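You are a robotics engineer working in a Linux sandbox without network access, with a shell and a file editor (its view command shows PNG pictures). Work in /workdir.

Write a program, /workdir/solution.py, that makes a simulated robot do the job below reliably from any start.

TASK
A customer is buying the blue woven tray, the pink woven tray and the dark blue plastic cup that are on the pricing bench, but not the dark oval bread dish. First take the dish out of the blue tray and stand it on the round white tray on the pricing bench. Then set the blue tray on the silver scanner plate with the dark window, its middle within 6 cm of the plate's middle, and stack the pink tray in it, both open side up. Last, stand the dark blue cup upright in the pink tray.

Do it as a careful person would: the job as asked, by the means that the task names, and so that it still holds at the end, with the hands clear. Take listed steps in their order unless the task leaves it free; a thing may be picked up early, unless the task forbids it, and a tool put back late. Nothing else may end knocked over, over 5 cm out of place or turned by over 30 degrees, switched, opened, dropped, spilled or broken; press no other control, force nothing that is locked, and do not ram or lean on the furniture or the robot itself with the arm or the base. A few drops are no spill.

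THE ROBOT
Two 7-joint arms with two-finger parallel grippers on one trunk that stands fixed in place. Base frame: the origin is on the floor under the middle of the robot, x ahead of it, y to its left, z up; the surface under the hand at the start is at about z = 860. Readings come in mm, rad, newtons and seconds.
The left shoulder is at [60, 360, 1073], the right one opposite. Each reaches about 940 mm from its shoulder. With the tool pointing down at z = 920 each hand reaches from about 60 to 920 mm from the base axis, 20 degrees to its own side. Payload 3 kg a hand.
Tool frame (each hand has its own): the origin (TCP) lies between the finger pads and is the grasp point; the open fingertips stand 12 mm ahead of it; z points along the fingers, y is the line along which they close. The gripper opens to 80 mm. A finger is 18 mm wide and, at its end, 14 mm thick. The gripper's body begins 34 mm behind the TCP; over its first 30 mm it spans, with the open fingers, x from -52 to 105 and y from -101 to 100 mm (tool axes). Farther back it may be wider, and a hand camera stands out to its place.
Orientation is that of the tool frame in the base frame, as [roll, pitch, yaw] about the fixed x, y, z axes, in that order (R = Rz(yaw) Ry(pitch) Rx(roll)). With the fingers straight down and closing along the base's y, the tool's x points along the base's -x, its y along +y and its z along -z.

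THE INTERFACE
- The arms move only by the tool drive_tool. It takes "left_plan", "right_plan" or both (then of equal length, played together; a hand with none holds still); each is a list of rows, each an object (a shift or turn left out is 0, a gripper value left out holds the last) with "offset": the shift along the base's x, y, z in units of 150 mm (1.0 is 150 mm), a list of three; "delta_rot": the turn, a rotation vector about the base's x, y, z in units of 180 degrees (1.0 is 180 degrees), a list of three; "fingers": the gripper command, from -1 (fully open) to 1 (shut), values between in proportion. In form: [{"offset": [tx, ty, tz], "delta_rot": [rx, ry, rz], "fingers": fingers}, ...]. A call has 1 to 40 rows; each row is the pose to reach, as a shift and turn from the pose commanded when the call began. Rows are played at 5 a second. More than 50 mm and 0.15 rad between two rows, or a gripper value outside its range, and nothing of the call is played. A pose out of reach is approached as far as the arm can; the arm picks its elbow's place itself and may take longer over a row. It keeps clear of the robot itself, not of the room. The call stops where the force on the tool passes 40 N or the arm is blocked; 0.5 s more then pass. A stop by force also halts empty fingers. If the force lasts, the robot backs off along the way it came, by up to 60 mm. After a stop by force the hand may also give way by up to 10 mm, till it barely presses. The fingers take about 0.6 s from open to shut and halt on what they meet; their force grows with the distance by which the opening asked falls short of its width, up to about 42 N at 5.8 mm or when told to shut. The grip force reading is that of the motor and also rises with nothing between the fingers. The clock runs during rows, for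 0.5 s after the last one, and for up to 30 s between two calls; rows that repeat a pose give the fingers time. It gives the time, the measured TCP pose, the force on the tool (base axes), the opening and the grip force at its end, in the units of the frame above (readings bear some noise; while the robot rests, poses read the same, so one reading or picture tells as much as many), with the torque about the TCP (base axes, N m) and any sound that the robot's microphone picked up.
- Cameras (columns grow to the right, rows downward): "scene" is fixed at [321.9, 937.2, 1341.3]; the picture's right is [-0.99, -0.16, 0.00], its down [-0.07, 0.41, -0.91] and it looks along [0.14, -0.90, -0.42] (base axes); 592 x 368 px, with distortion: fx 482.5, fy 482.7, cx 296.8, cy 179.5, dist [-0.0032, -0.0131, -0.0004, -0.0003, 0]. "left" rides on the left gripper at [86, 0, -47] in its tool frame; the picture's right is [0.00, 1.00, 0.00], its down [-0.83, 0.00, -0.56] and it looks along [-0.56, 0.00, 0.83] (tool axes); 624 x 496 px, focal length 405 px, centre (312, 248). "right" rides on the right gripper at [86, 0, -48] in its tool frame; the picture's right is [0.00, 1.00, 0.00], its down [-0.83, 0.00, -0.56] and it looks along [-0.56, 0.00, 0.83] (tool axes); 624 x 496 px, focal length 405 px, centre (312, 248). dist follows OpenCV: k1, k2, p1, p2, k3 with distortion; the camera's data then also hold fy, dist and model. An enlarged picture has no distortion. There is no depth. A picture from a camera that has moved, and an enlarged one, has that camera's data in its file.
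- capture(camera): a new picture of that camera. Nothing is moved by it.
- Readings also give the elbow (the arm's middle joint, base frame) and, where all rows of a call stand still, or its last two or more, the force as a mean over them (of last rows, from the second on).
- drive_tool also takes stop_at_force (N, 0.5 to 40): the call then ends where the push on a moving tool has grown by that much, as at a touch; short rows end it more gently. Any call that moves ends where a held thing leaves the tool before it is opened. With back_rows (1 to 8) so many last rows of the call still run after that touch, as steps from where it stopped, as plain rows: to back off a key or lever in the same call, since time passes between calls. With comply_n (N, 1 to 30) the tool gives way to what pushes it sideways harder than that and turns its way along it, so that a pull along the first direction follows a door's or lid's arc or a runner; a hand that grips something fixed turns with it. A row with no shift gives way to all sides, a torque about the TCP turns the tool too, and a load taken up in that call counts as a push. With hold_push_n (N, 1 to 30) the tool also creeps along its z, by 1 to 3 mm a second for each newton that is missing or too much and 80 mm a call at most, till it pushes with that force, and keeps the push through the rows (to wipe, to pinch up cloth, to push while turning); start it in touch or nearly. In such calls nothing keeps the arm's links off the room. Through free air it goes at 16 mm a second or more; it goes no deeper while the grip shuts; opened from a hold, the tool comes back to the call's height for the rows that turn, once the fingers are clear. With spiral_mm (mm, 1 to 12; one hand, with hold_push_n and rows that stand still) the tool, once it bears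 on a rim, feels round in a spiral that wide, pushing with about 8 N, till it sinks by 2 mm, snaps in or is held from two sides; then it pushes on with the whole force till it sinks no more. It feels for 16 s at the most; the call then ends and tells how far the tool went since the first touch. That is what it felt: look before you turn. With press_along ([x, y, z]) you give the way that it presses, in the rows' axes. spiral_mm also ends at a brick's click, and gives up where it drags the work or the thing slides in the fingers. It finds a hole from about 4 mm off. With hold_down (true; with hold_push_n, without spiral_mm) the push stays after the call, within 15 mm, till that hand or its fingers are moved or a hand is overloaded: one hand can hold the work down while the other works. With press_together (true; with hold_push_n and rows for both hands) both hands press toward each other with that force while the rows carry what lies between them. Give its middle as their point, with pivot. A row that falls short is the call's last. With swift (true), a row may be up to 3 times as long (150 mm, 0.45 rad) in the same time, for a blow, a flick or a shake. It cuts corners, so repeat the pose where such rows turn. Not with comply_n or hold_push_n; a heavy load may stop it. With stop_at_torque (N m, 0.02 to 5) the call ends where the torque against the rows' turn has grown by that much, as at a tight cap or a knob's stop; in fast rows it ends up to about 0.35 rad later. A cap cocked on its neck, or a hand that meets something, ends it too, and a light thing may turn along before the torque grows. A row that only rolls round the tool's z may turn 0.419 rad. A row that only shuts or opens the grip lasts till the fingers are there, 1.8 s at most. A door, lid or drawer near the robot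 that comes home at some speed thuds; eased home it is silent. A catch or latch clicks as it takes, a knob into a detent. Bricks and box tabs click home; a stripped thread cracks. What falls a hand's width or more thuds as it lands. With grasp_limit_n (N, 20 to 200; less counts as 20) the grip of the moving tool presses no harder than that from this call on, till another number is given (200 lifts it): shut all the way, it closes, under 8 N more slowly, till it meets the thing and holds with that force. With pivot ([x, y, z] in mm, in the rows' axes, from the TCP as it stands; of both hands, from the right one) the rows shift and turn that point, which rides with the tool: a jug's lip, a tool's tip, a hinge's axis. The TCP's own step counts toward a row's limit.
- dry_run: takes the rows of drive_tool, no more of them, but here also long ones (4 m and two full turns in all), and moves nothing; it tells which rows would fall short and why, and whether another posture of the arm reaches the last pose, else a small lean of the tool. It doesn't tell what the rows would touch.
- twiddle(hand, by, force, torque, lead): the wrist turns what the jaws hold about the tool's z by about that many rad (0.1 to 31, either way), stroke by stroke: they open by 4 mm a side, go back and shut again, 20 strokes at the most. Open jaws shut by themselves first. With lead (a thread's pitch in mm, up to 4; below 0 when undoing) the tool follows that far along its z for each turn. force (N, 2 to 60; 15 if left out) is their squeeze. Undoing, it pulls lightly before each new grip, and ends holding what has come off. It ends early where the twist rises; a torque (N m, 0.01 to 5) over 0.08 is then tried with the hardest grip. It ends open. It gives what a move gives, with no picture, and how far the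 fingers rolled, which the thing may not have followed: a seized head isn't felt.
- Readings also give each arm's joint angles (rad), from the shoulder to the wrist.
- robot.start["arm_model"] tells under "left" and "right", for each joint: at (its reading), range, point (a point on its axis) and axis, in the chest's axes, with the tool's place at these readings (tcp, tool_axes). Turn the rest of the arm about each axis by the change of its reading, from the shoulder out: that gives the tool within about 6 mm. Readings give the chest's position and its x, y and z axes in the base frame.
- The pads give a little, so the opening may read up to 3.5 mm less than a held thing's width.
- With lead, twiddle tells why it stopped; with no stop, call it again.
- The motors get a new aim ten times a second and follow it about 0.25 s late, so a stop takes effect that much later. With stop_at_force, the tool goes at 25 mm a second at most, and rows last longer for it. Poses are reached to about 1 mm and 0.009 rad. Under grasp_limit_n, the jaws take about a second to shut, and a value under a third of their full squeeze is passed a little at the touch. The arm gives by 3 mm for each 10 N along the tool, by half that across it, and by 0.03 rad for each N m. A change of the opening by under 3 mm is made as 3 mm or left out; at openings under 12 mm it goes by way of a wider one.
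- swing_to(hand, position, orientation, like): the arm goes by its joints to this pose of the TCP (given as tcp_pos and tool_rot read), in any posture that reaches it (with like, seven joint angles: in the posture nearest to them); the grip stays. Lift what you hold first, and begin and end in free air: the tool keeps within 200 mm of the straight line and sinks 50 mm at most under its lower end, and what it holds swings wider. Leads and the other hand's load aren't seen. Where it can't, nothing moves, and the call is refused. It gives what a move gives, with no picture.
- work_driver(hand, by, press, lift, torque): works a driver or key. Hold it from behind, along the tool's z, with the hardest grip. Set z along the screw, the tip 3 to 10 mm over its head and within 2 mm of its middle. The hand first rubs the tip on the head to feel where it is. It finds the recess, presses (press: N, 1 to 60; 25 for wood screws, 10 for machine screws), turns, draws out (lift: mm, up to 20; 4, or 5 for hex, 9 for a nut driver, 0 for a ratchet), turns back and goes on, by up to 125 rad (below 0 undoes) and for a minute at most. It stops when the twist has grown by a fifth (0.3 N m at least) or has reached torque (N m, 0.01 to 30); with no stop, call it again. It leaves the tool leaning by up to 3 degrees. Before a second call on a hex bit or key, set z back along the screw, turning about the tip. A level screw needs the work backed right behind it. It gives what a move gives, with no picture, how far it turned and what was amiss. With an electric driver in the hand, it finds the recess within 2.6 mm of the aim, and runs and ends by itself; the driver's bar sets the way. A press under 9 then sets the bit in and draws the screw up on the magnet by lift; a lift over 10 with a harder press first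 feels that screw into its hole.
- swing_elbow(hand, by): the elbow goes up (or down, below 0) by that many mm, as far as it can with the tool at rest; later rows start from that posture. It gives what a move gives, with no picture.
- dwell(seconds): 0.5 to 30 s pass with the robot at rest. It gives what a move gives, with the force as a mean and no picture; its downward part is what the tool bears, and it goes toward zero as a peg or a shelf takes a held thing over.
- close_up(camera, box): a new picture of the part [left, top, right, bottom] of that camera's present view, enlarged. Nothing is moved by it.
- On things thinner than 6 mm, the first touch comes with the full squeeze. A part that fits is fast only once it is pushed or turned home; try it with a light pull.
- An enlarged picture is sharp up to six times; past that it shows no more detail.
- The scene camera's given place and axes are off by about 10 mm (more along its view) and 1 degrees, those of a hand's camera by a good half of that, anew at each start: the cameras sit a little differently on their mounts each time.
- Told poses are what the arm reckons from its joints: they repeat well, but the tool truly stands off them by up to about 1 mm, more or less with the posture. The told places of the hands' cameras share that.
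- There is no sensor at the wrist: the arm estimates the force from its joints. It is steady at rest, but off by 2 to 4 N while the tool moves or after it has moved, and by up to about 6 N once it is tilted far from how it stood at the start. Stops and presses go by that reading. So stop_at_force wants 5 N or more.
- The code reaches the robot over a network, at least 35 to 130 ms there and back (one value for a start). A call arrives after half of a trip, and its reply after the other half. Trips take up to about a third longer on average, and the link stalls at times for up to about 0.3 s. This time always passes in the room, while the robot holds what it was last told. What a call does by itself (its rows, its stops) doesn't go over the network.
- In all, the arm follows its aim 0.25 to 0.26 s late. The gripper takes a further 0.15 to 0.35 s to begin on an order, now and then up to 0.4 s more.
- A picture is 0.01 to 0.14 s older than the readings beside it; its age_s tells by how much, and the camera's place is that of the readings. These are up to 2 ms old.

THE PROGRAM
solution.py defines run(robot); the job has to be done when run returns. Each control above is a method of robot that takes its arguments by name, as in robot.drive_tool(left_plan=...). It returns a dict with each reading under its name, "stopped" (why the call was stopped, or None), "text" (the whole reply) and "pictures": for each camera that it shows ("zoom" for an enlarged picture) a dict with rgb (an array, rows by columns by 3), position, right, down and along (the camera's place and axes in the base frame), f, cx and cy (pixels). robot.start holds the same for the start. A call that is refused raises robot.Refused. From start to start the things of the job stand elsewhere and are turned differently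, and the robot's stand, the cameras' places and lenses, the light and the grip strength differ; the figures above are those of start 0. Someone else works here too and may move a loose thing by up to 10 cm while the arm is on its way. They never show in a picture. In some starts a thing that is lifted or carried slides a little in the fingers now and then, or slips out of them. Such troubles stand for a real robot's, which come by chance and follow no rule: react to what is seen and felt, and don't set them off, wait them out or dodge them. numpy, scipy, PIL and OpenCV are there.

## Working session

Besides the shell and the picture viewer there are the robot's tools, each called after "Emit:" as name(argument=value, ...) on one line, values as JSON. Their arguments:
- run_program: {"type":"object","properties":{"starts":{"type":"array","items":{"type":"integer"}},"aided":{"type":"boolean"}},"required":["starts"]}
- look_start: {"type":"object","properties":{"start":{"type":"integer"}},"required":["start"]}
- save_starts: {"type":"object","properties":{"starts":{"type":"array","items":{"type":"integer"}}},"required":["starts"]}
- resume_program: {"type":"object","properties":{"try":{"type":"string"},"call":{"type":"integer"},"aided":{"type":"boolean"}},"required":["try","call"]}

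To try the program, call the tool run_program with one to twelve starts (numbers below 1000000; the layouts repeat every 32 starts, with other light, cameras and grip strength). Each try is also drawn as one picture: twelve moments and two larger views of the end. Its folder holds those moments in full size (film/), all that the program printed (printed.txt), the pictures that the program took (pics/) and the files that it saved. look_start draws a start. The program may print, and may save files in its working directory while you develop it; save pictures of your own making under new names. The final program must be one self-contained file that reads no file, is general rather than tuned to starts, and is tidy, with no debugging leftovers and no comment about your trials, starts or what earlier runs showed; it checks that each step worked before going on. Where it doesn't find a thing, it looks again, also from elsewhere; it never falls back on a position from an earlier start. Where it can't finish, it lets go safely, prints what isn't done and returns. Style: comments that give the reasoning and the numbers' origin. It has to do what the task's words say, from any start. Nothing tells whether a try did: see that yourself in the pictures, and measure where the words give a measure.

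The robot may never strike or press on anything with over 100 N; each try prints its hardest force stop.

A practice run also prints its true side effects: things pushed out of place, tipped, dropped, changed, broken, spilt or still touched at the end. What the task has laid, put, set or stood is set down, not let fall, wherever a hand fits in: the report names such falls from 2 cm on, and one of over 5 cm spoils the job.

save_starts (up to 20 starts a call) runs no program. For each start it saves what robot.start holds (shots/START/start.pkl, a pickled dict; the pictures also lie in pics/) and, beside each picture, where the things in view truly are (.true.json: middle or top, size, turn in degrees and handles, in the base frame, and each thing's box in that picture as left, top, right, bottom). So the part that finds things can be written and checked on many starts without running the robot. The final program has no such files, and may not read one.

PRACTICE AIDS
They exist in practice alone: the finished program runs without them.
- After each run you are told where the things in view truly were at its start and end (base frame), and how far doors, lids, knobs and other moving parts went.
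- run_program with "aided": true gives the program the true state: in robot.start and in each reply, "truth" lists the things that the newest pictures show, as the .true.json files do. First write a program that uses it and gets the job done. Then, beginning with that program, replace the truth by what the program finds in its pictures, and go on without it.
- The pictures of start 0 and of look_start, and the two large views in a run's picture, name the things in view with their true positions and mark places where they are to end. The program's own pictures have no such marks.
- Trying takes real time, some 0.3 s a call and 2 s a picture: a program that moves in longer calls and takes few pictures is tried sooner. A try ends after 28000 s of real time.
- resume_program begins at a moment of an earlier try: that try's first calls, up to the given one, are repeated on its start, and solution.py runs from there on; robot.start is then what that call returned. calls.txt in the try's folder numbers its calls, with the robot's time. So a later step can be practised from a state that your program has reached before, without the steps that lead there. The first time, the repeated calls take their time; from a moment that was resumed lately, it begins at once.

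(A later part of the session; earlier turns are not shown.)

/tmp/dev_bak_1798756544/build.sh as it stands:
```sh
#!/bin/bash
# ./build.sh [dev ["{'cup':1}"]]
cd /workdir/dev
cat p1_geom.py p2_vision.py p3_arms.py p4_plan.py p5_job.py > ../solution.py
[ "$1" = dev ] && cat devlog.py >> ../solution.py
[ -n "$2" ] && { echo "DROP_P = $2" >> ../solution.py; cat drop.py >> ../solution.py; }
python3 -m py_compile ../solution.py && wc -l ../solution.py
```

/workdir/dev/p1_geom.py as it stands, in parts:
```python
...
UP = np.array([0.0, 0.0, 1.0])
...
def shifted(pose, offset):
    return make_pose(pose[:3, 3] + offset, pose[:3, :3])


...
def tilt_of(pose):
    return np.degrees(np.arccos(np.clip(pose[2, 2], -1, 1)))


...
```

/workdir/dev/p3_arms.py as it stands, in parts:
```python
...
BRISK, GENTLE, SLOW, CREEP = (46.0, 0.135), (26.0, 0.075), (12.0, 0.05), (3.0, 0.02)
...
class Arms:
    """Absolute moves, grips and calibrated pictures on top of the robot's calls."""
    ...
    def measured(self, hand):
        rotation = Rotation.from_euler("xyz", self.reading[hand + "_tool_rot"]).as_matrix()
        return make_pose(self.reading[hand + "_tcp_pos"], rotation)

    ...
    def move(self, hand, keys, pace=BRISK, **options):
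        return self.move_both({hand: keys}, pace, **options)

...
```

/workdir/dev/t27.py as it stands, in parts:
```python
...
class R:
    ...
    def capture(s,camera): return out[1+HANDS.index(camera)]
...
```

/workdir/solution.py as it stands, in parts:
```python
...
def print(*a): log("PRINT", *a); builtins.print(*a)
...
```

```bash
cd /workdir; cat dev/p1_geom.py dev/p2_vision.py dev/p3_arms.py dev/p4_plan.py dev/p5_job.py > solution.py; cat >> solution.py <<'E'

def run(robot):
    np.set_printoptions(precision=1, suppress=True, linewidth=200)
    arms=Arms(robot); arms.shut['right']=True
    cur=arms.aim['right']
    def show(tag):
        r=arms.reading
        t=[(t['centre'],t['yaw'],t['tilt']) for t in robot.capture(camera='scene')['truth'] if t['name']=='woven tray' and t['centre'][1]<100]
        print(tag,r['right_tcp_pos'],round(tilt_of(arms.measured('right')),1),r['right_contact_force'],r['right_opening'],r['right_joint angles'],r['right_elbow'],t,(r['stopped'] or '')[:80])
    show('start')
    for dz in (8,16,24,32,40):
        ok=arms.move('right',[shifted(cur,-dz*UP)],SLOW,stop_at_force=25); show(dz)
        if not ok: break
    p=robot.start['pictures']['scene'] if 'scene' in robot.start.get('pictures',{}) else robot.capture(camera='scene')['pictures']['scene']
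    d=np.array(arms.reading['right_tcp_pos'])-np.array(p['position'])
    u=p['cx']+p['f']*d@p['right']/(d@p['along']); v=p['cy']+p['f']*d@p['down']/(d@p['along'])
    robot.close_up(camera='scene',box=[int(max(u-130,0)),int(max(v-90,0)),int(u+110),int(v+60)])
E
```

```text
(no output)
```

Emit:
resume_program(try="runs/040_start312", call=138, aided=true)

```text
start 312: the program ran to its end; ended at 219 s after 9 calls; force stops 0; side effects: single tray is still touched; picture: runs/041_start312/film.png
truly, at the start (base frame, mm): bread dish middle [600.0, -410.0, 898.0], turned 0.0 degrees; round tray middle [506.0, -112.0, 876.0], turned 10.0 degrees; woven tray middle [600.0, -410.0, 891.0], turned -90.0 degrees; scanner plate top [760.0, -100.0, 862.0], turned -90.0 degrees; woven tray middle [717.0, 355.0, 891.0], turned 57.0 degrees; plastic cup middle [401.0, 103.0, 910.0], turned 98.0 degrees; new tray top [717.0, 355.0, 864.0], turned 57.0 degrees; promotion sticker middle [642.0, -595.0, 861.0], turned -94.0 degrees; backing card middle [640.0, -630.0, 860.0], turned -94.0 degrees; promotion sticker middle [638.0, -665.0, 861.0], turned -94.0 degrees
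truly, at the end (base frame, mm): bread dish middle [484.0, -111.0, 897.0], turned 90.0 degrees; round tray middle [506.0, -112.0, 876.0], turned 10.0 degrees; woven tray middle [813.0, -126.0, 909.0], turned 4.0 degrees; scanner plate top [760.0, -100.0, 862.0], turned -90.0 degrees; woven tray middle [717.0, 355.0, 891.0], turned 57.0 degrees; plastic cup middle [401.0, 103.0, 910.0], turned 98.0 degrees; new tray top [717.0, 355.0, 864.0], turned 57.0 degrees; price checker switch middle [1025.0, -80.0, 900.0], turned to 12.0 degrees (shut -12.0, open 12.0); clear key middle [1025.0, -135.0, 900.0], slid to -0.0 (shut 0.0, open 3.0); barcode scanner trigger middle [1006.0, 75.0, 985.0], turned to -0.0 degrees (shut 0.0, open 12.0); barcode scanner middle [1040.0, 75.0, 956.0], turned -90.0 degrees; label roll middle [1040.0, -255.0, 890.0], turned -90.0 degrees; print key middle [913.0, -429.0, 949.0], slid to -0.0 (shut 0.0, open 3.0); ticket printer middle [965.0, -390.0, 902.0], turned -90.0 degrees
truly, parts that move: barcode scanner trigger turns from 0 (shut) to 12 (open) degrees: -0 at the start, -0 to -0 on the way, -0 at the end; price checker switch turns from -12 (shut) to 12 (open) degrees: 12 at the start, 12 to 12 on the way, 12 at the end; print key slides from 0 (shut) to 3 (open) mm: -0 at the start, -0 to -0 on the way, -0 at the end; printer lid turns from 0 (shut) to 95 (open) degrees: -0 at the start, -0 to -0 on the way, -0 at the end; clear key slides from 0 (shut) to 3 (open) mm: -0 at the start, -0 to -0 on the way, -0 at the end; left stock cupboard door turns from 0 (shut) to 108 (open) degrees: 0 at the start, 0 to 0 on the way, 0 at the end; cleaning cabinet drawer slides from 0 (shut) to 655 (open) mm: 0 at the start, 0 to 0 on the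 way, 0 at the end
start [678.0, -97.8, 967.5] 153.9 [1.6, 0.8, 0.0] 5.1 [0.482, 0.346, -0.082, 2.019, -0.433, 0.396, -0.77] [227.0, -281.1, 1342.0] [([803.0, -103.0, 915.0], 0.0, 12)] 
8 [677.4, -97.5, 960.4] 153.9 [-1.3, 1.8, 2.8] 5.1 [0.485, 0.358, -0.087, 2.023, -0.443, 0.382, -0.756] [229.0, -279.1, 1340.1] [([803.0, -103.0, 912.0], 0.0, 10)] 
16 [674.6, -95.8, 953.0] 153.8 [-7.0, 0.9, 2.8] 4.7 [0.494, 0.367, -0.094, 2.03, -0.461, 0.365, -0.738] [231.0, -276.7, 1338.9] [([802.0, -102.0, 908.0], -1.0, 8)] 
24 [674.5, -96.5, 950.3] 153.9 [-0.4, 2.4, -0.1] 4.7 [0.496, 0.37, -0.096, 2.032, -0.468, 0.365, -0.742] [231.9, -275.8, 1337.9] [([813.0, -126.0, 909.0], 4.0, 7)] stopped in row 2 (right hand): the force on the tool changed by as much as was a
```

```bash
cd /workdir; cp dev/final_v1.py solution.py; cp $(ls runs/041*/pics/*zoom.png | tail -1) /tmp/m.png
```

```text
(no output)
```

View /tmp/m.png

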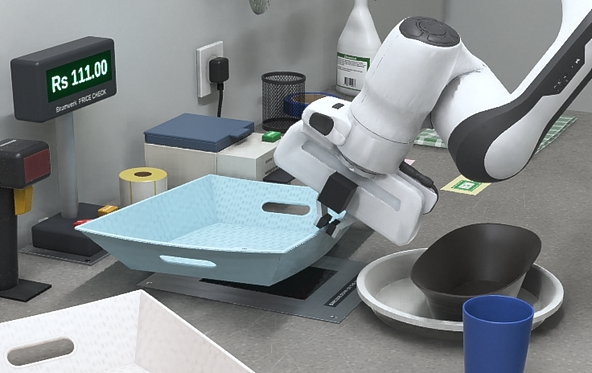

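```bash
cd /workdir; ls; ls dev; md5sum solution.py dev/final_v1.py; wc -l dev/p*.py; cat dev/build.sh 2>/dev/null || cat build.sh
```

```text
__pycache__
dev
pics
runs
shots
solution.py
start0
summ.py
view
bak1
bak2
base0.py
build.sh
devlog.py
drop.py
e1.py
e2.py
e3.py
e4.py
e5.py
ed1.py
ed2.py
ed3.py
final_v1.py
grips.py
hang.py
last_dev_solution.py
mont.py
off.py
ov.py
p1_geom.py
p2_vision.py
p3_arms.py
p4_plan.py
p5_job.py
pics.py
resume.py
scan.py
sub.py
t1.py
t10.py
t11.py
t12.py
t13.py
t14.py
t15.py
t16.py
t17.py
t18.py
t19.py
t2.py
t20.py
t21.py
t22.py
t23.py
t24.py
t25.py
t26.py
t27.py
t3.py
t4.py
t5.py
t6.py
t7.py
t8.py
t9.py
vis0.py
zoom.py
c2e8fb5a73c6d36b305f017c95aeaf83  solution.py
c2e8fb5a73c6d36b305f017c95aeaf83  dev/final_v1.py
  193 dev/p1_geom.py
  272 dev/p2_vision.py
  209 dev/p3_arms.py
  411 dev/p4_plan.py
  441 dev/p5_job.py
    8 dev/pics.py
 1534 total
#!/bin/bash
# ./build.sh [dev ["{'cup':1}" ["{'blue':1}"]]]
cd /workdir/dev
cat p1_geom.py p2_vision.py p3_arms.py p4_plan.py p5_job.py > ../solution.py
[ "$1" = dev ] && cat devlog.py >> ../solution.py
[ -n "$2" ] && { echo "DROP_P = $2" >> ../solution.py; cat drop.py >> ../solution.py; }
[ -n "$3" ] && { echo "HANG_P = $3" >> ../solution.py; cat hang.py >> ../solution.py; }
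python3 -m py_compile ../solution.py && wc -l ../solution.py
```

```bash
cd /workdir/dev; cat p4_plan.py
```

```text
# ---------------------------------------------------------------- planning

# The counter's built-in fittings, as boxes in the plate's frame, measured on pictures.
FITTINGS = np.array([
    [(243, -1000, 0), (400, 1000, 300)],    # jar, spare cups and bottle along the back wall
    [(220, -220, 0), (400, 135, 70)],       # keys and label roll
    [(220, 135, 0), (400, 215, 200)],       # hand scanner
    [(250, -140, 0), (400, 40, 450)],       # display
    [(85, -357, 0), (320, -223, 110)],      # label printer
    [(140, -1000, 0), (400, -380, 90)],     # stamp and pens
    [(-460, -1000, 0), (400, -680, 40)],    # cloth
    [(-154, 835, 0), (400, 1000, 900)],     # shelves
], float)
FRONT_EDGE = -455.0     # of the bench, in the plate's frame

BACK_OFF = 70.0         # from a pinch back along the fingers to where they are clear of the rim
AIR = 1120.0            # a TCP this high passes over everything loose, however the hand is turned
TIGHT, ROOMY = 6.0, 22.0    # least gap allowed (vision is good to 2 mm), and the gap that is plenty
HEADROOM = 15.0         # under a carried thing: enough to pass, little to fall if it slips
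SPARE = 12.0            # of the reach is left unplanned, for the corrections after later looks
PRESS = 2.0             # aiming this much too low makes sure of the landing and costs under 10 N
NEAR = 40.0             # a thing this near its goal is set down without another look
NEST = 5.0              # one tray rests this much higher in the other

# Only things whose own step is still to come may be put aside for a step.
MAY_MAKE_WAY = {"dish": ["cup", "pink", "blue"], "blue": ["cup", "pink"], "pink": ["cup"], "cup": []}


@dataclass
class Grip:
    """How the fingers take a thing."""
    opening: float      # on the way in and out
    holding: float      # what the fingers shut to
    force: float        # N at most
    draw: float         # the thing is first drawn back along the fingers,
    lift: float         # then lifted straight up, and only then turned or carried
    brush: float = 0.0  # the fingers may come this much closer to things than the rest of the hand

    def __post_init__(self):
        self.skin = hand_skin(self.opening, self.holding, margin=-self.brush)


# On a wall, with 20 mm of play to each side and the full squeeze.
PINCH = Grip(opening=44, holding=0, force=200, draw=0, lift=30)
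# Round a fallen cup, which may lie against a wall: lightly, as it is thin, then out from under any
# rim, and high enough to swing it upright.
CLASP = Grip(opening=80, holding=70, force=20, draw=40, lift=70, brush=4)


class Room:
    """The fittings and the given things as obstacles: a point cloud and a map of heights."""
    CELL, HALF = 5.0, 220

    def __init__(self, plate, poses, keep_free=()):
        self.to_plate = np.linalg.inv(plate)
        self.heights = np.zeros((2 * self.HALF, 2 * self.HALF), np.float32)
        bodies = [[place(plate, box_corners(*box))] for box in FITTINGS]
        clouds = [np.zeros((1, 3)), *keep_free]
        for name, pose in poses.items():
            # Hands and things come from above, so the space under a flared rim counts as filled.
            shape = SHAPES[name]
            clouds += [place(pose, shape.skin)] + [place(pose, shape.rim) - drop * UP for drop in range(0, 60, 6)]
            bodies.append([place(pose, shape.corners), place(pose, shape.foot + shape.floor * UP)])
        self.tree = cKDTree(np.vstack(clouds))
        # From the lowest body up, draw its top and then, for a vessel, its floor.
        for part in itertools.chain(*sorted(bodies, key=lambda parts: parts[0][:, 2].max())):
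            cv2.fillConvexPoly(self.heights, cv2.convexHull(self.cells(part)), part[:, 2].max() - BENCH)
        self.heights = cv2.dilate(self.heights, cv2.getStructuringElement(cv2.MORPH_ELLIPSE, (7, 7)))

    def cells(self, points):
        cells = np.rint(place(self.to_plate, points)[:, :2] / self.CELL) + self.HALF
        return np.clip(cells, 0, 2 * self.HALF - 1).astype(np.int32)

    def gap(self, points):
        """The least distance from the points to an obstacle, as far as it is under ROOMY."""
        local = place(self.to_plate, points)[:, None]
        outside = np.maximum(np.maximum(FITTINGS[:, 0] - local, local - FITTINGS[:, 1]), 0)
        return min(self.tree.query(points, distance_upper_bound=ROOMY)[0].min(),
                   np.sqrt((outside ** 2).sum(2).min()), ROOMY)

    def hand_gap(self, grip, tool):
        points = place(tool, grip.skin)
        return min(self.gap(points), points[:, 2].min() - BENCH)

    def approach_gap(self, grip, tool):
        """The hand's least gap at a grip and on its way in."""
        gap = self.hand_gap(grip, tool)
        return gap if gap < TIGHT else min(gap, self.hand_gap(grip, backed_off(tool)))

    def rise(self, points):
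        """How far the points must be raised to be over everything within 15 mm of them."""
        column, row = self.cells(points).T
        return (BENCH + self.heights[row, column] - points[:, 2]).max()


def crowding(gap):
    """Cost of a gap: nothing when roomy, 2 when tight, and forbidden below that."""
    return 2 * ((ROOMY - gap) / (ROOMY - TIGHT)) ** 2 if gap >= TIGHT else np.inf


def strain(hand, tool):
    """Cost of a pose near the wrist's limit, so close that the elbow swings out, so far that the
    arm is nearly straight, or on the other arm's side."""
    twist, reach = abs(wrist_twist(hand, tool)), stretch(hand, tool)
    excess = ((twist - 140) / 40, (twist - 158) / 4, (330 - reach) / 30, (reach - 760) / 40,
              -SIDE[hand] * tool[1, 3] / 300)
    return np.maximum(excess, 0).sum()


def upright(tool, degrees):
    """The tool rolled about the rim towards the vertical, which lifts the gripper's low corner."""
    return tool @ make_pose(rotation=turn("x", degrees * np.sign(tool[2, 1])))


def rolls(shape):
    """(cost, degrees) by which the hand may stand more upright than the wall at pick or release."""
    return [(degrees / 10, degrees) for degrees in (0, 5, 10, 14, 18, 22, 26) if degrees <= shape.wall]


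def pinches(shape, pose):
    """Each way to pinch a thing with the pads flat on its wall, as a list of variants: (cost, tool
    pose in the thing's frame once it is held, tool pose for the pick).

    Long things are taken at mid-side, where their weight has the least leverage."""
    bearings = (90, -90) if shape.period else range(0, 360, 20)
    offsets = (0, 30, -30) if shape.radius > 200 else (0,)
    lean = np.radians(shape.wall)
    for bearing, offset, side in itertools.product(bearings, offsets, (1, -1)):
        out, along = direction(bearing), direction(bearing + 90)
        x, z = side * along, -(out * np.sin(lean) + UP * np.cos(lean))
        position = out * shape.pinch[0] + UP * shape.pinch[1] + offset * along
        held = make_pose(position, np.c_[x, np.cross(z, x), z])
        yield [(abs(offset) / 30 + cost, held, upright(pose @ held, roll)) for cost, roll in rolls(shape)]


def clasps(shape, pose, leans):
    """The same for the cup on its side, taken round its body near the end that the hand leans to.

    The more the hand leans towards the mouth now, the less it leans once the cup stands. With the
    TCP 8 mm over the cup's axis, the gripper's body clears that end. Rolled round the axis, the
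    hand gets a finger between the cup and a wall; at 28 degrees the other one is 5 mm off the floor."""
    for lean, side in itertools.product(leans, (1, -1)):
        z = -turn("y", -lean)[:, 0]
        over = make_pose((shape.height - 13 if lean > 0 else 25) * UP - 8 * z,
                         np.c_[np.cross(side * direction(90), z), side * direction(90), z])
        yield [((45 - lean + abs(roll)) / 20, held, pose @ held) for roll in (0, 15, -15, 28, -28)
               for held in [level_pose(0, 0, 0, heading(pose[2, :3]) + roll) @ over]]


def backed_off(tool, distance=BACK_OFF):
    return shifted(tool, -distance * tool[:3, 2])


def in_air(hand, tool):
    """Straight above, or drawn towards the shoulder where that would stretch the arm."""
    raised = shifted(tool, max(AIR - tool[2, 3], 0) * UP)
    return shifted(raised, max(stretch(hand, raised) - 770, 0) * direction(heading(SHOULDER[hand] - tool[:3, 3])))


def sag_of(name, held):
    """By how much a pinched wall has turned between the pads."""
    return max(np.degrees(np.arcsin(abs(held[2, 1]))) - SHAPES[name].wall, 0)


def hangs(name, held):
    """Whether a tray or the dish has slid down to its lip. The pads reach that after 7 mm, and a
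    wall that lies flat between them sags by under 5 degrees."""
    return name != "cup" and (held[2, 3] > SHAPES[name].pinch[1] + 7 or sag_of(name, held) > 10)


def drooping(name, held):
    """Where a thing's skin may yet get to in the pinch.

    Once it hangs, the lip parts the pads and the thing sags by its leverage, a tray by 30 degrees.
    Till then there is room for the slide and 40 % of that: a higher way would mean a harder fall."""
    shape = SHAPES[name]
    full = 30 * shape.pinch[0] / SHAPES["blue"].pinch[0]
    slide, sag = (0, full - sag_of(name, held)) if hangs(name, held) else (shape.height - shape.pinch[1], 0.4 * full)
    step = np.r_[0, 0, -slide, np.radians(sag) * unit(np.cross(held[:3, 3], UP))]
    return place(nudged(np.eye(4), step, held[:3, 3]), shape.skin)


@dataclass
class Target:
    """Where a thing is to go: (cost, pose) for each acceptable pose, and the vessel that is in."""
    goals: list
    vessel: str = None
    aside: bool = False     # only out of the way for now


def release_pose(name, target, goal, held, roll):
    """The tool's pose when it lets go. The sag in the grip ends as the thing lands.

    A finger does not fit between nested walls, so a tray is let go with its far side resting in
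    the other (6 degrees of roll) and the outer fingertip 4 mm over that one's rim (27 mm up)."""
    sag = sag_of(name, held)
    if name == "pink" and target.vessel:
        return shifted(upright(goal @ held, sag + max(roll, 6)), 27 * UP)
    return shifted(upright(goal @ held, sag + roll), -PRESS * UP)


@dataclass
class Plan:
    """One move of one thing."""
    cost: float
    name: str
    hand: str
    grip: Grip
    held: np.ndarray    # the tool in the thing's frame while it is carried
    pick: np.ndarray    # the tool when it takes hold
    goal: np.ndarray = None   # the thing when it has been set down
    put: np.ndarray = None    # the tool when it lets go

    @property
    def arrival(self):
        """The thing as it comes down on its goal. One that hangs stays aslant, for to level it the
        hand would have to lean further than the wrist allows; it levels itself as it lands."""
        sag = sag_of(self.name, self.held) * hangs(self.name, self.held)
        return upright(self.goal @ self.held, sag) @ np.linalg.inv(self.held)


class Planner:
    """Chooses hand, grip, goal and route for bringing one thing to a target.

    Costs have no unit: 1 is a mild drawback, such as a gap of 11 mm or a wrist 10 degrees off the wall."""

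    def __init__(self, plate, poses, name, target, keep_free=()):
        self.name, self.shape, self.pose, self.target = name, SHAPES[name], poses[name], target
        others = {other: pose for other, pose in poses.items() if other != name}
        self.room = Room(plate, others)
        self.loaded = name != "cup" and any(self.shape.bears(self.pose, place(pose, SHAPES[other].skin))
                                            for other, pose in others.items())
        others.pop(target.vessel, None)
        # The finger that lets go of a tray or the dish is meant to come close to the vessel's rim.
        self.beside = self.room if name == "cup" else Room(plate, others)
        reserved = Room(plate, others, keep_free)
        least = TIGHT if target.vessel == "blue" else 0   # where one tray stands, the other fits too
        # A goal close beside something taller than the vessels would mean a high carry.
        goals = [(cost + crowding(max(reserved.gap(skin), least)) + max(reserved.rise(skin) - 70, 0) / 50, goal)
                 for cost, goal in target.goals for skin in [place(goal, self.shape.skin)]]
        self.goals = sorted((item for item in goals if item[0] < np.inf), key=lambda item: item[0])

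    def plans(self):
        """All plans that are clear and in reach, the best first; none while it bears another thing."""
        if self.loaded:
            return []
        ways = [(PINCH, variants) for variants in pinches(self.shape, self.pose)]
        if self.name == "cup" and is_lying(self.pose):
            leans = range(45, -46 if any(is_lying(goal) for _, goal in self.goals) else 0, -10)
            ways += [(CLASP, variants) for variants in clasps(self.shape, self.pose, leans)]
        plans = []
        for hand, (grip, variants) in itertools.product(HANDS, ways):
            picks = [Plan(cost + strain(hand, pick) + crowding(self.room.approach_gap(grip, pick)),
                          self.name, hand, grip, held, pick) for cost, held, pick in variants
                     if within_reach(hand, pick, SPARE) and within_reach(hand, backed_off(pick), SPARE)]
            if picks:
                plans.append(self.with_ending(min(picks, key=lambda plan: plan.cost), SPARE))
        return sorted(filter(None, plans), key=lambda plan: plan.cost)

    def with_ending(self, plan, spare):
        """The plan with the best goal and release for its grip, or None."""
        best, bound = None, np.inf
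        for (cost, goal), (more, roll) in itertools.product(self.goals, rolls(self.shape)):
            cost += plan.cost + more
            if cost >= bound:
                continue
            put = release_pose(self.name, self.target, goal, plan.held, roll)
            if within_reach(plan.hand, put, spare) and within_reach(plan.hand, shifted(put, 80 * UP), spare):
                cost += strain(plan.hand, put) + abs(turn_needed(plan.hand, plan.pick, put)) / 300
                cost += crowding(self.beside.hand_gap(plan.grip, put)) if cost < bound else 0
                if cost < bound:
                    best, bound = replace(plan, cost=cost, goal=goal, put=put), cost
        return best

    def route(self, plan, start):
        """Tool poses that carry the thing as low as it can go from `start` to over its goal.

        The turn is tried early, throughout and late, and the way straight and bowed. On a long
        way there has to be room for the thing to droop."""
        hand, held, arrival = plan.hand, plan.held, plan.arrival
        cloud = np.vstack([place(held, hand_skin(plan.grip.holding)), self.shape.skin]
                          + [drooping(self.name, held)] * int(apart(start, arrival) > NEAR))
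        stance = make_pose(rotation=arrival[:3, :3])
        yaw = heading((start @ held)[:3, 0]) - heading((stance @ held)[:3, 0])
        swing = turn_needed(hand, level_pose(*start[:3, 3], yaw) @ stance @ held, arrival @ held)
        way = arrival[:3, 3] - start[:3, 3]
        length = np.linalg.norm(way[:2])
        shares = np.linspace(0, 1, int((length + abs(np.radians(swing)) * self.shape.radius) / 20) + 2)
        best, bound = None, np.inf
        for (begin, end), bow in itertools.product(((0, 1), (0, 0.6), (0.4, 1)), (0, 0.15, -0.15, 0.3, -0.3)):
            spots = start[:3, 3] + np.outer(shares, way) + bow * np.outer(np.sin(np.pi * shares), np.cross(UP, way))
            yaws = yaw + swing * np.clip((shares - begin) / (end - begin), 0, 1)
            poses = [level_pose(x, y, BENCH, angle) @ stance for (x, y, _), angle in zip(spots, yaws)]
            lifts = maximum_filter1d([self.room.rise(place(pose, cloud)) for pose in poses], 3) + HEADROOM
            lifts = np.minimum(np.maximum.accumulate(lifts), np.maximum.accumulate(lifts[::-1])[::-1])
            tools = [shifted(pose, lift * UP) @ held for pose, lift in zip(poses, lifts)]
            cost = lifts.max() + lifts.mean() + 100 * abs(bow) + 10 * (end - begin < 1)
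            if cost < bound and lifts.max() < 220 and all(within_reach(hand, tool) for tool in tools):
                best, bound = tools, cost
        return best


def floor_pose(name, pose):
    """The level frame on a vessel's floor."""
    return level_pose(*pose[:2, 3], pose[2, 3] + SHAPES[name].floor, yaw_of(pose))


def target_for(name, plate, poses):
    """Where the task wants a thing."""
    if name == "dish":
        # Crosswise, and up to 22 mm off the middle away from the plate: the trays need the room.
        floor = floor_pose("round", poses["round"])
        away = np.clip((360 - apart(floor, plate)) / 3, 0, 22) * -plate[:3, 0]
        return Target([(abs(off) / 10, level_pose(*(floor[:3, 3] + away), yaw_of(plate) + yaw + off))
                       for yaw in (90, -90) for off in (0, 15, -15, 30, -30)], "round")
    if name == "blue":
        # Of the 60 mm that the task allows, 45 may be used to keep clear of the neighbours.
        grid = [(x, y) for x in range(-45, 46, 15) for y in range(-45, 46, 15) if np.hypot(x, y) <= 45]
        return Target([((x * x + y * y) / 45 ** 2 + abs(off) / 20, plate @ level_pose(x, y, 0, yaw + off))
                       for x, y in grid for yaw in (90, -90) for off in (0, 7, -7, 15, -15)])
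    if name == "pink":
        return Target([(0, poses["blue"] @ level_pose(0, 0, NEST, yaw)) for yaw in (0, 180)], "blue")
    # The cup's foot (radius 28) stays 15 mm inside the tray's floor (138 by 94 from the middle).
    floor = floor_pose("pink", poses["pink"])
    return Target([(np.hypot(x, y) / 100, floor @ level_pose(x, y, 0, yaw))
                   for x in (0, 45, -45, 90, -90) for y in (0, 25, -25, 50, -50)
                   for yaw in range(0, 360, 30)], "pink")


def remoteness(shape, pose, wish):
    """Cost of a pose that differs from a wished-for one."""
    turned = abs(wrap(yaw_of(pose) - yaw_of(wish), shape.period)) if shape.period else 0
    return apart(pose, wish) / 150 + turned / 50


def parking_for(name, plate, pose, wish, limit=np.inf):
    """Places on the bare bench round a thing's pose, the more like a wished-for pose the better."""
    shape = SHAPES[name]
    turns = (0, 20, -20, 50, -50, 80, -80) if shape.period else range(0, 360, 60)
    shifts = range(-200, 201, 40)
    goals = [level_pose(pose[0, 3] + x, pose[1, 3] + y, BENCH, yaw_of(pose) + off)
             for x, y, off in itertools.product(shifts, shifts, turns)]
    return Target([(cost, goal) for goal in goals if (cost := remoteness(shape, goal, wish)) < limit
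                   and place(np.linalg.inv(plate) @ goal, shape.foot)[:, 0].min() > FRONT_EDGE + 40], aside=True)


def relaying_for(plate, pose):
    """Places for the fallen cup to lie, a hand's width clear of the trays and near the robot.

    When it lies crosswise there, a hand that leans to either end is in reach."""
    grid = itertools.product((-180, -240), (360, 420, -360, -420), (90, -90), (0, 30, -30))
    spots = [(abs(off) / 30, plate @ level_pose(x, y, BENCH - PLATE_TOP, yaw + off) @ ON_ITS_SIDE)
             for x, y, yaw, off in grid]
    return Target([(cost + apart(spot, pose) / 300, spot @ level_pose(0, 0, 0, roll))
                   for cost, spot in spots for roll in range(0, 360, 30)], aside=True)


def direct_choices(name, plate, poses):
    """(cost, planner, plan) for each way to do a step, or first to put aside a thing that crowds it."""
    target = target_for(name, plate, poses)
    planner = Planner(plate, poses, name, target)
    options = [(plan.cost, planner, plan) for plan in planner.plans()]
    for blocker in (other for other in MAY_MAKE_WAY[name] if other in poses):
        rest = {other: pose for other, pose in poses.items() if other != blocker}
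        for free in Planner(plate, rest, name, target).plans()[:1]:
            cost = free.cost + 2.5   # an extra move is worth a little more than one tight gap
            if all(cost < option[0] for option in options):
                needed = [place(tool, free.grip.skin) for tool in (free.pick, backed_off(free.pick), free.put)]
                needed.append(place(free.goal, SHAPES[name].skin))
                parking = parking_for(blocker, plate, poses[blocker], poses[blocker])
                aside = Planner(plate, poses, blocker, parking, needed)
                options += [(cost + plan.cost / 100, aside, plan) for plan in aside.plans()]
    return options


def halfway_choices(name, plate, poses):
    """The same for taking a thing part of the way, where no one grip reaches from pick to goal."""
    pose, goals = poses[name], Planner(plate, poses, name, target_for(name, plate, poses)).goals
    if name == "cup" and is_lying(pose):
        target = relaying_for(plate, pose)
    elif goals:
        wish = goals[0][1]
        # A move has to gain at least 40 mm or 12 degrees, unless it sets the thing upright.
        closer = np.inf if is_lying(pose) else remoteness(SHAPES[name], pose, wish) - 0.25
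        target = parking_for(name, plate, pose, wish, closer)
    else:
        return []
    planner = Planner(plate, poses, name, target)
    return [(plan.cost, planner, plan) for plan in planner.plans()]


def onward_choices(plate, poses, plan, target):
    """(cost, target, plan, route) for each way to go on with a held thing.

    A grip on the lip does not last. A thing that hangs from it is rather set down at a clear place
    nearby and taken afresh, if that saves over 100 mm of way, which is 5 poses of a route."""
    name, targets, ways = plan.name, [target], []
    if hangs(name, plan.held):
        level = upright(plan.pick, -sag_of(name, plan.held)) @ np.linalg.inv(plan.held)
        targets.append(parking_for(name, plate, level, level))
    for detour, option in zip((0, 5), targets):
        planner = Planner(plate, poses, name, option)
        ending = planner.with_ending(plan, SPARE / 2) or planner.with_ending(plan, 0)
        route = ending and planner.route(ending, poses[name])
        if route:
            ways.append((len(route) + detour, option, ending, route))
    return ways
```

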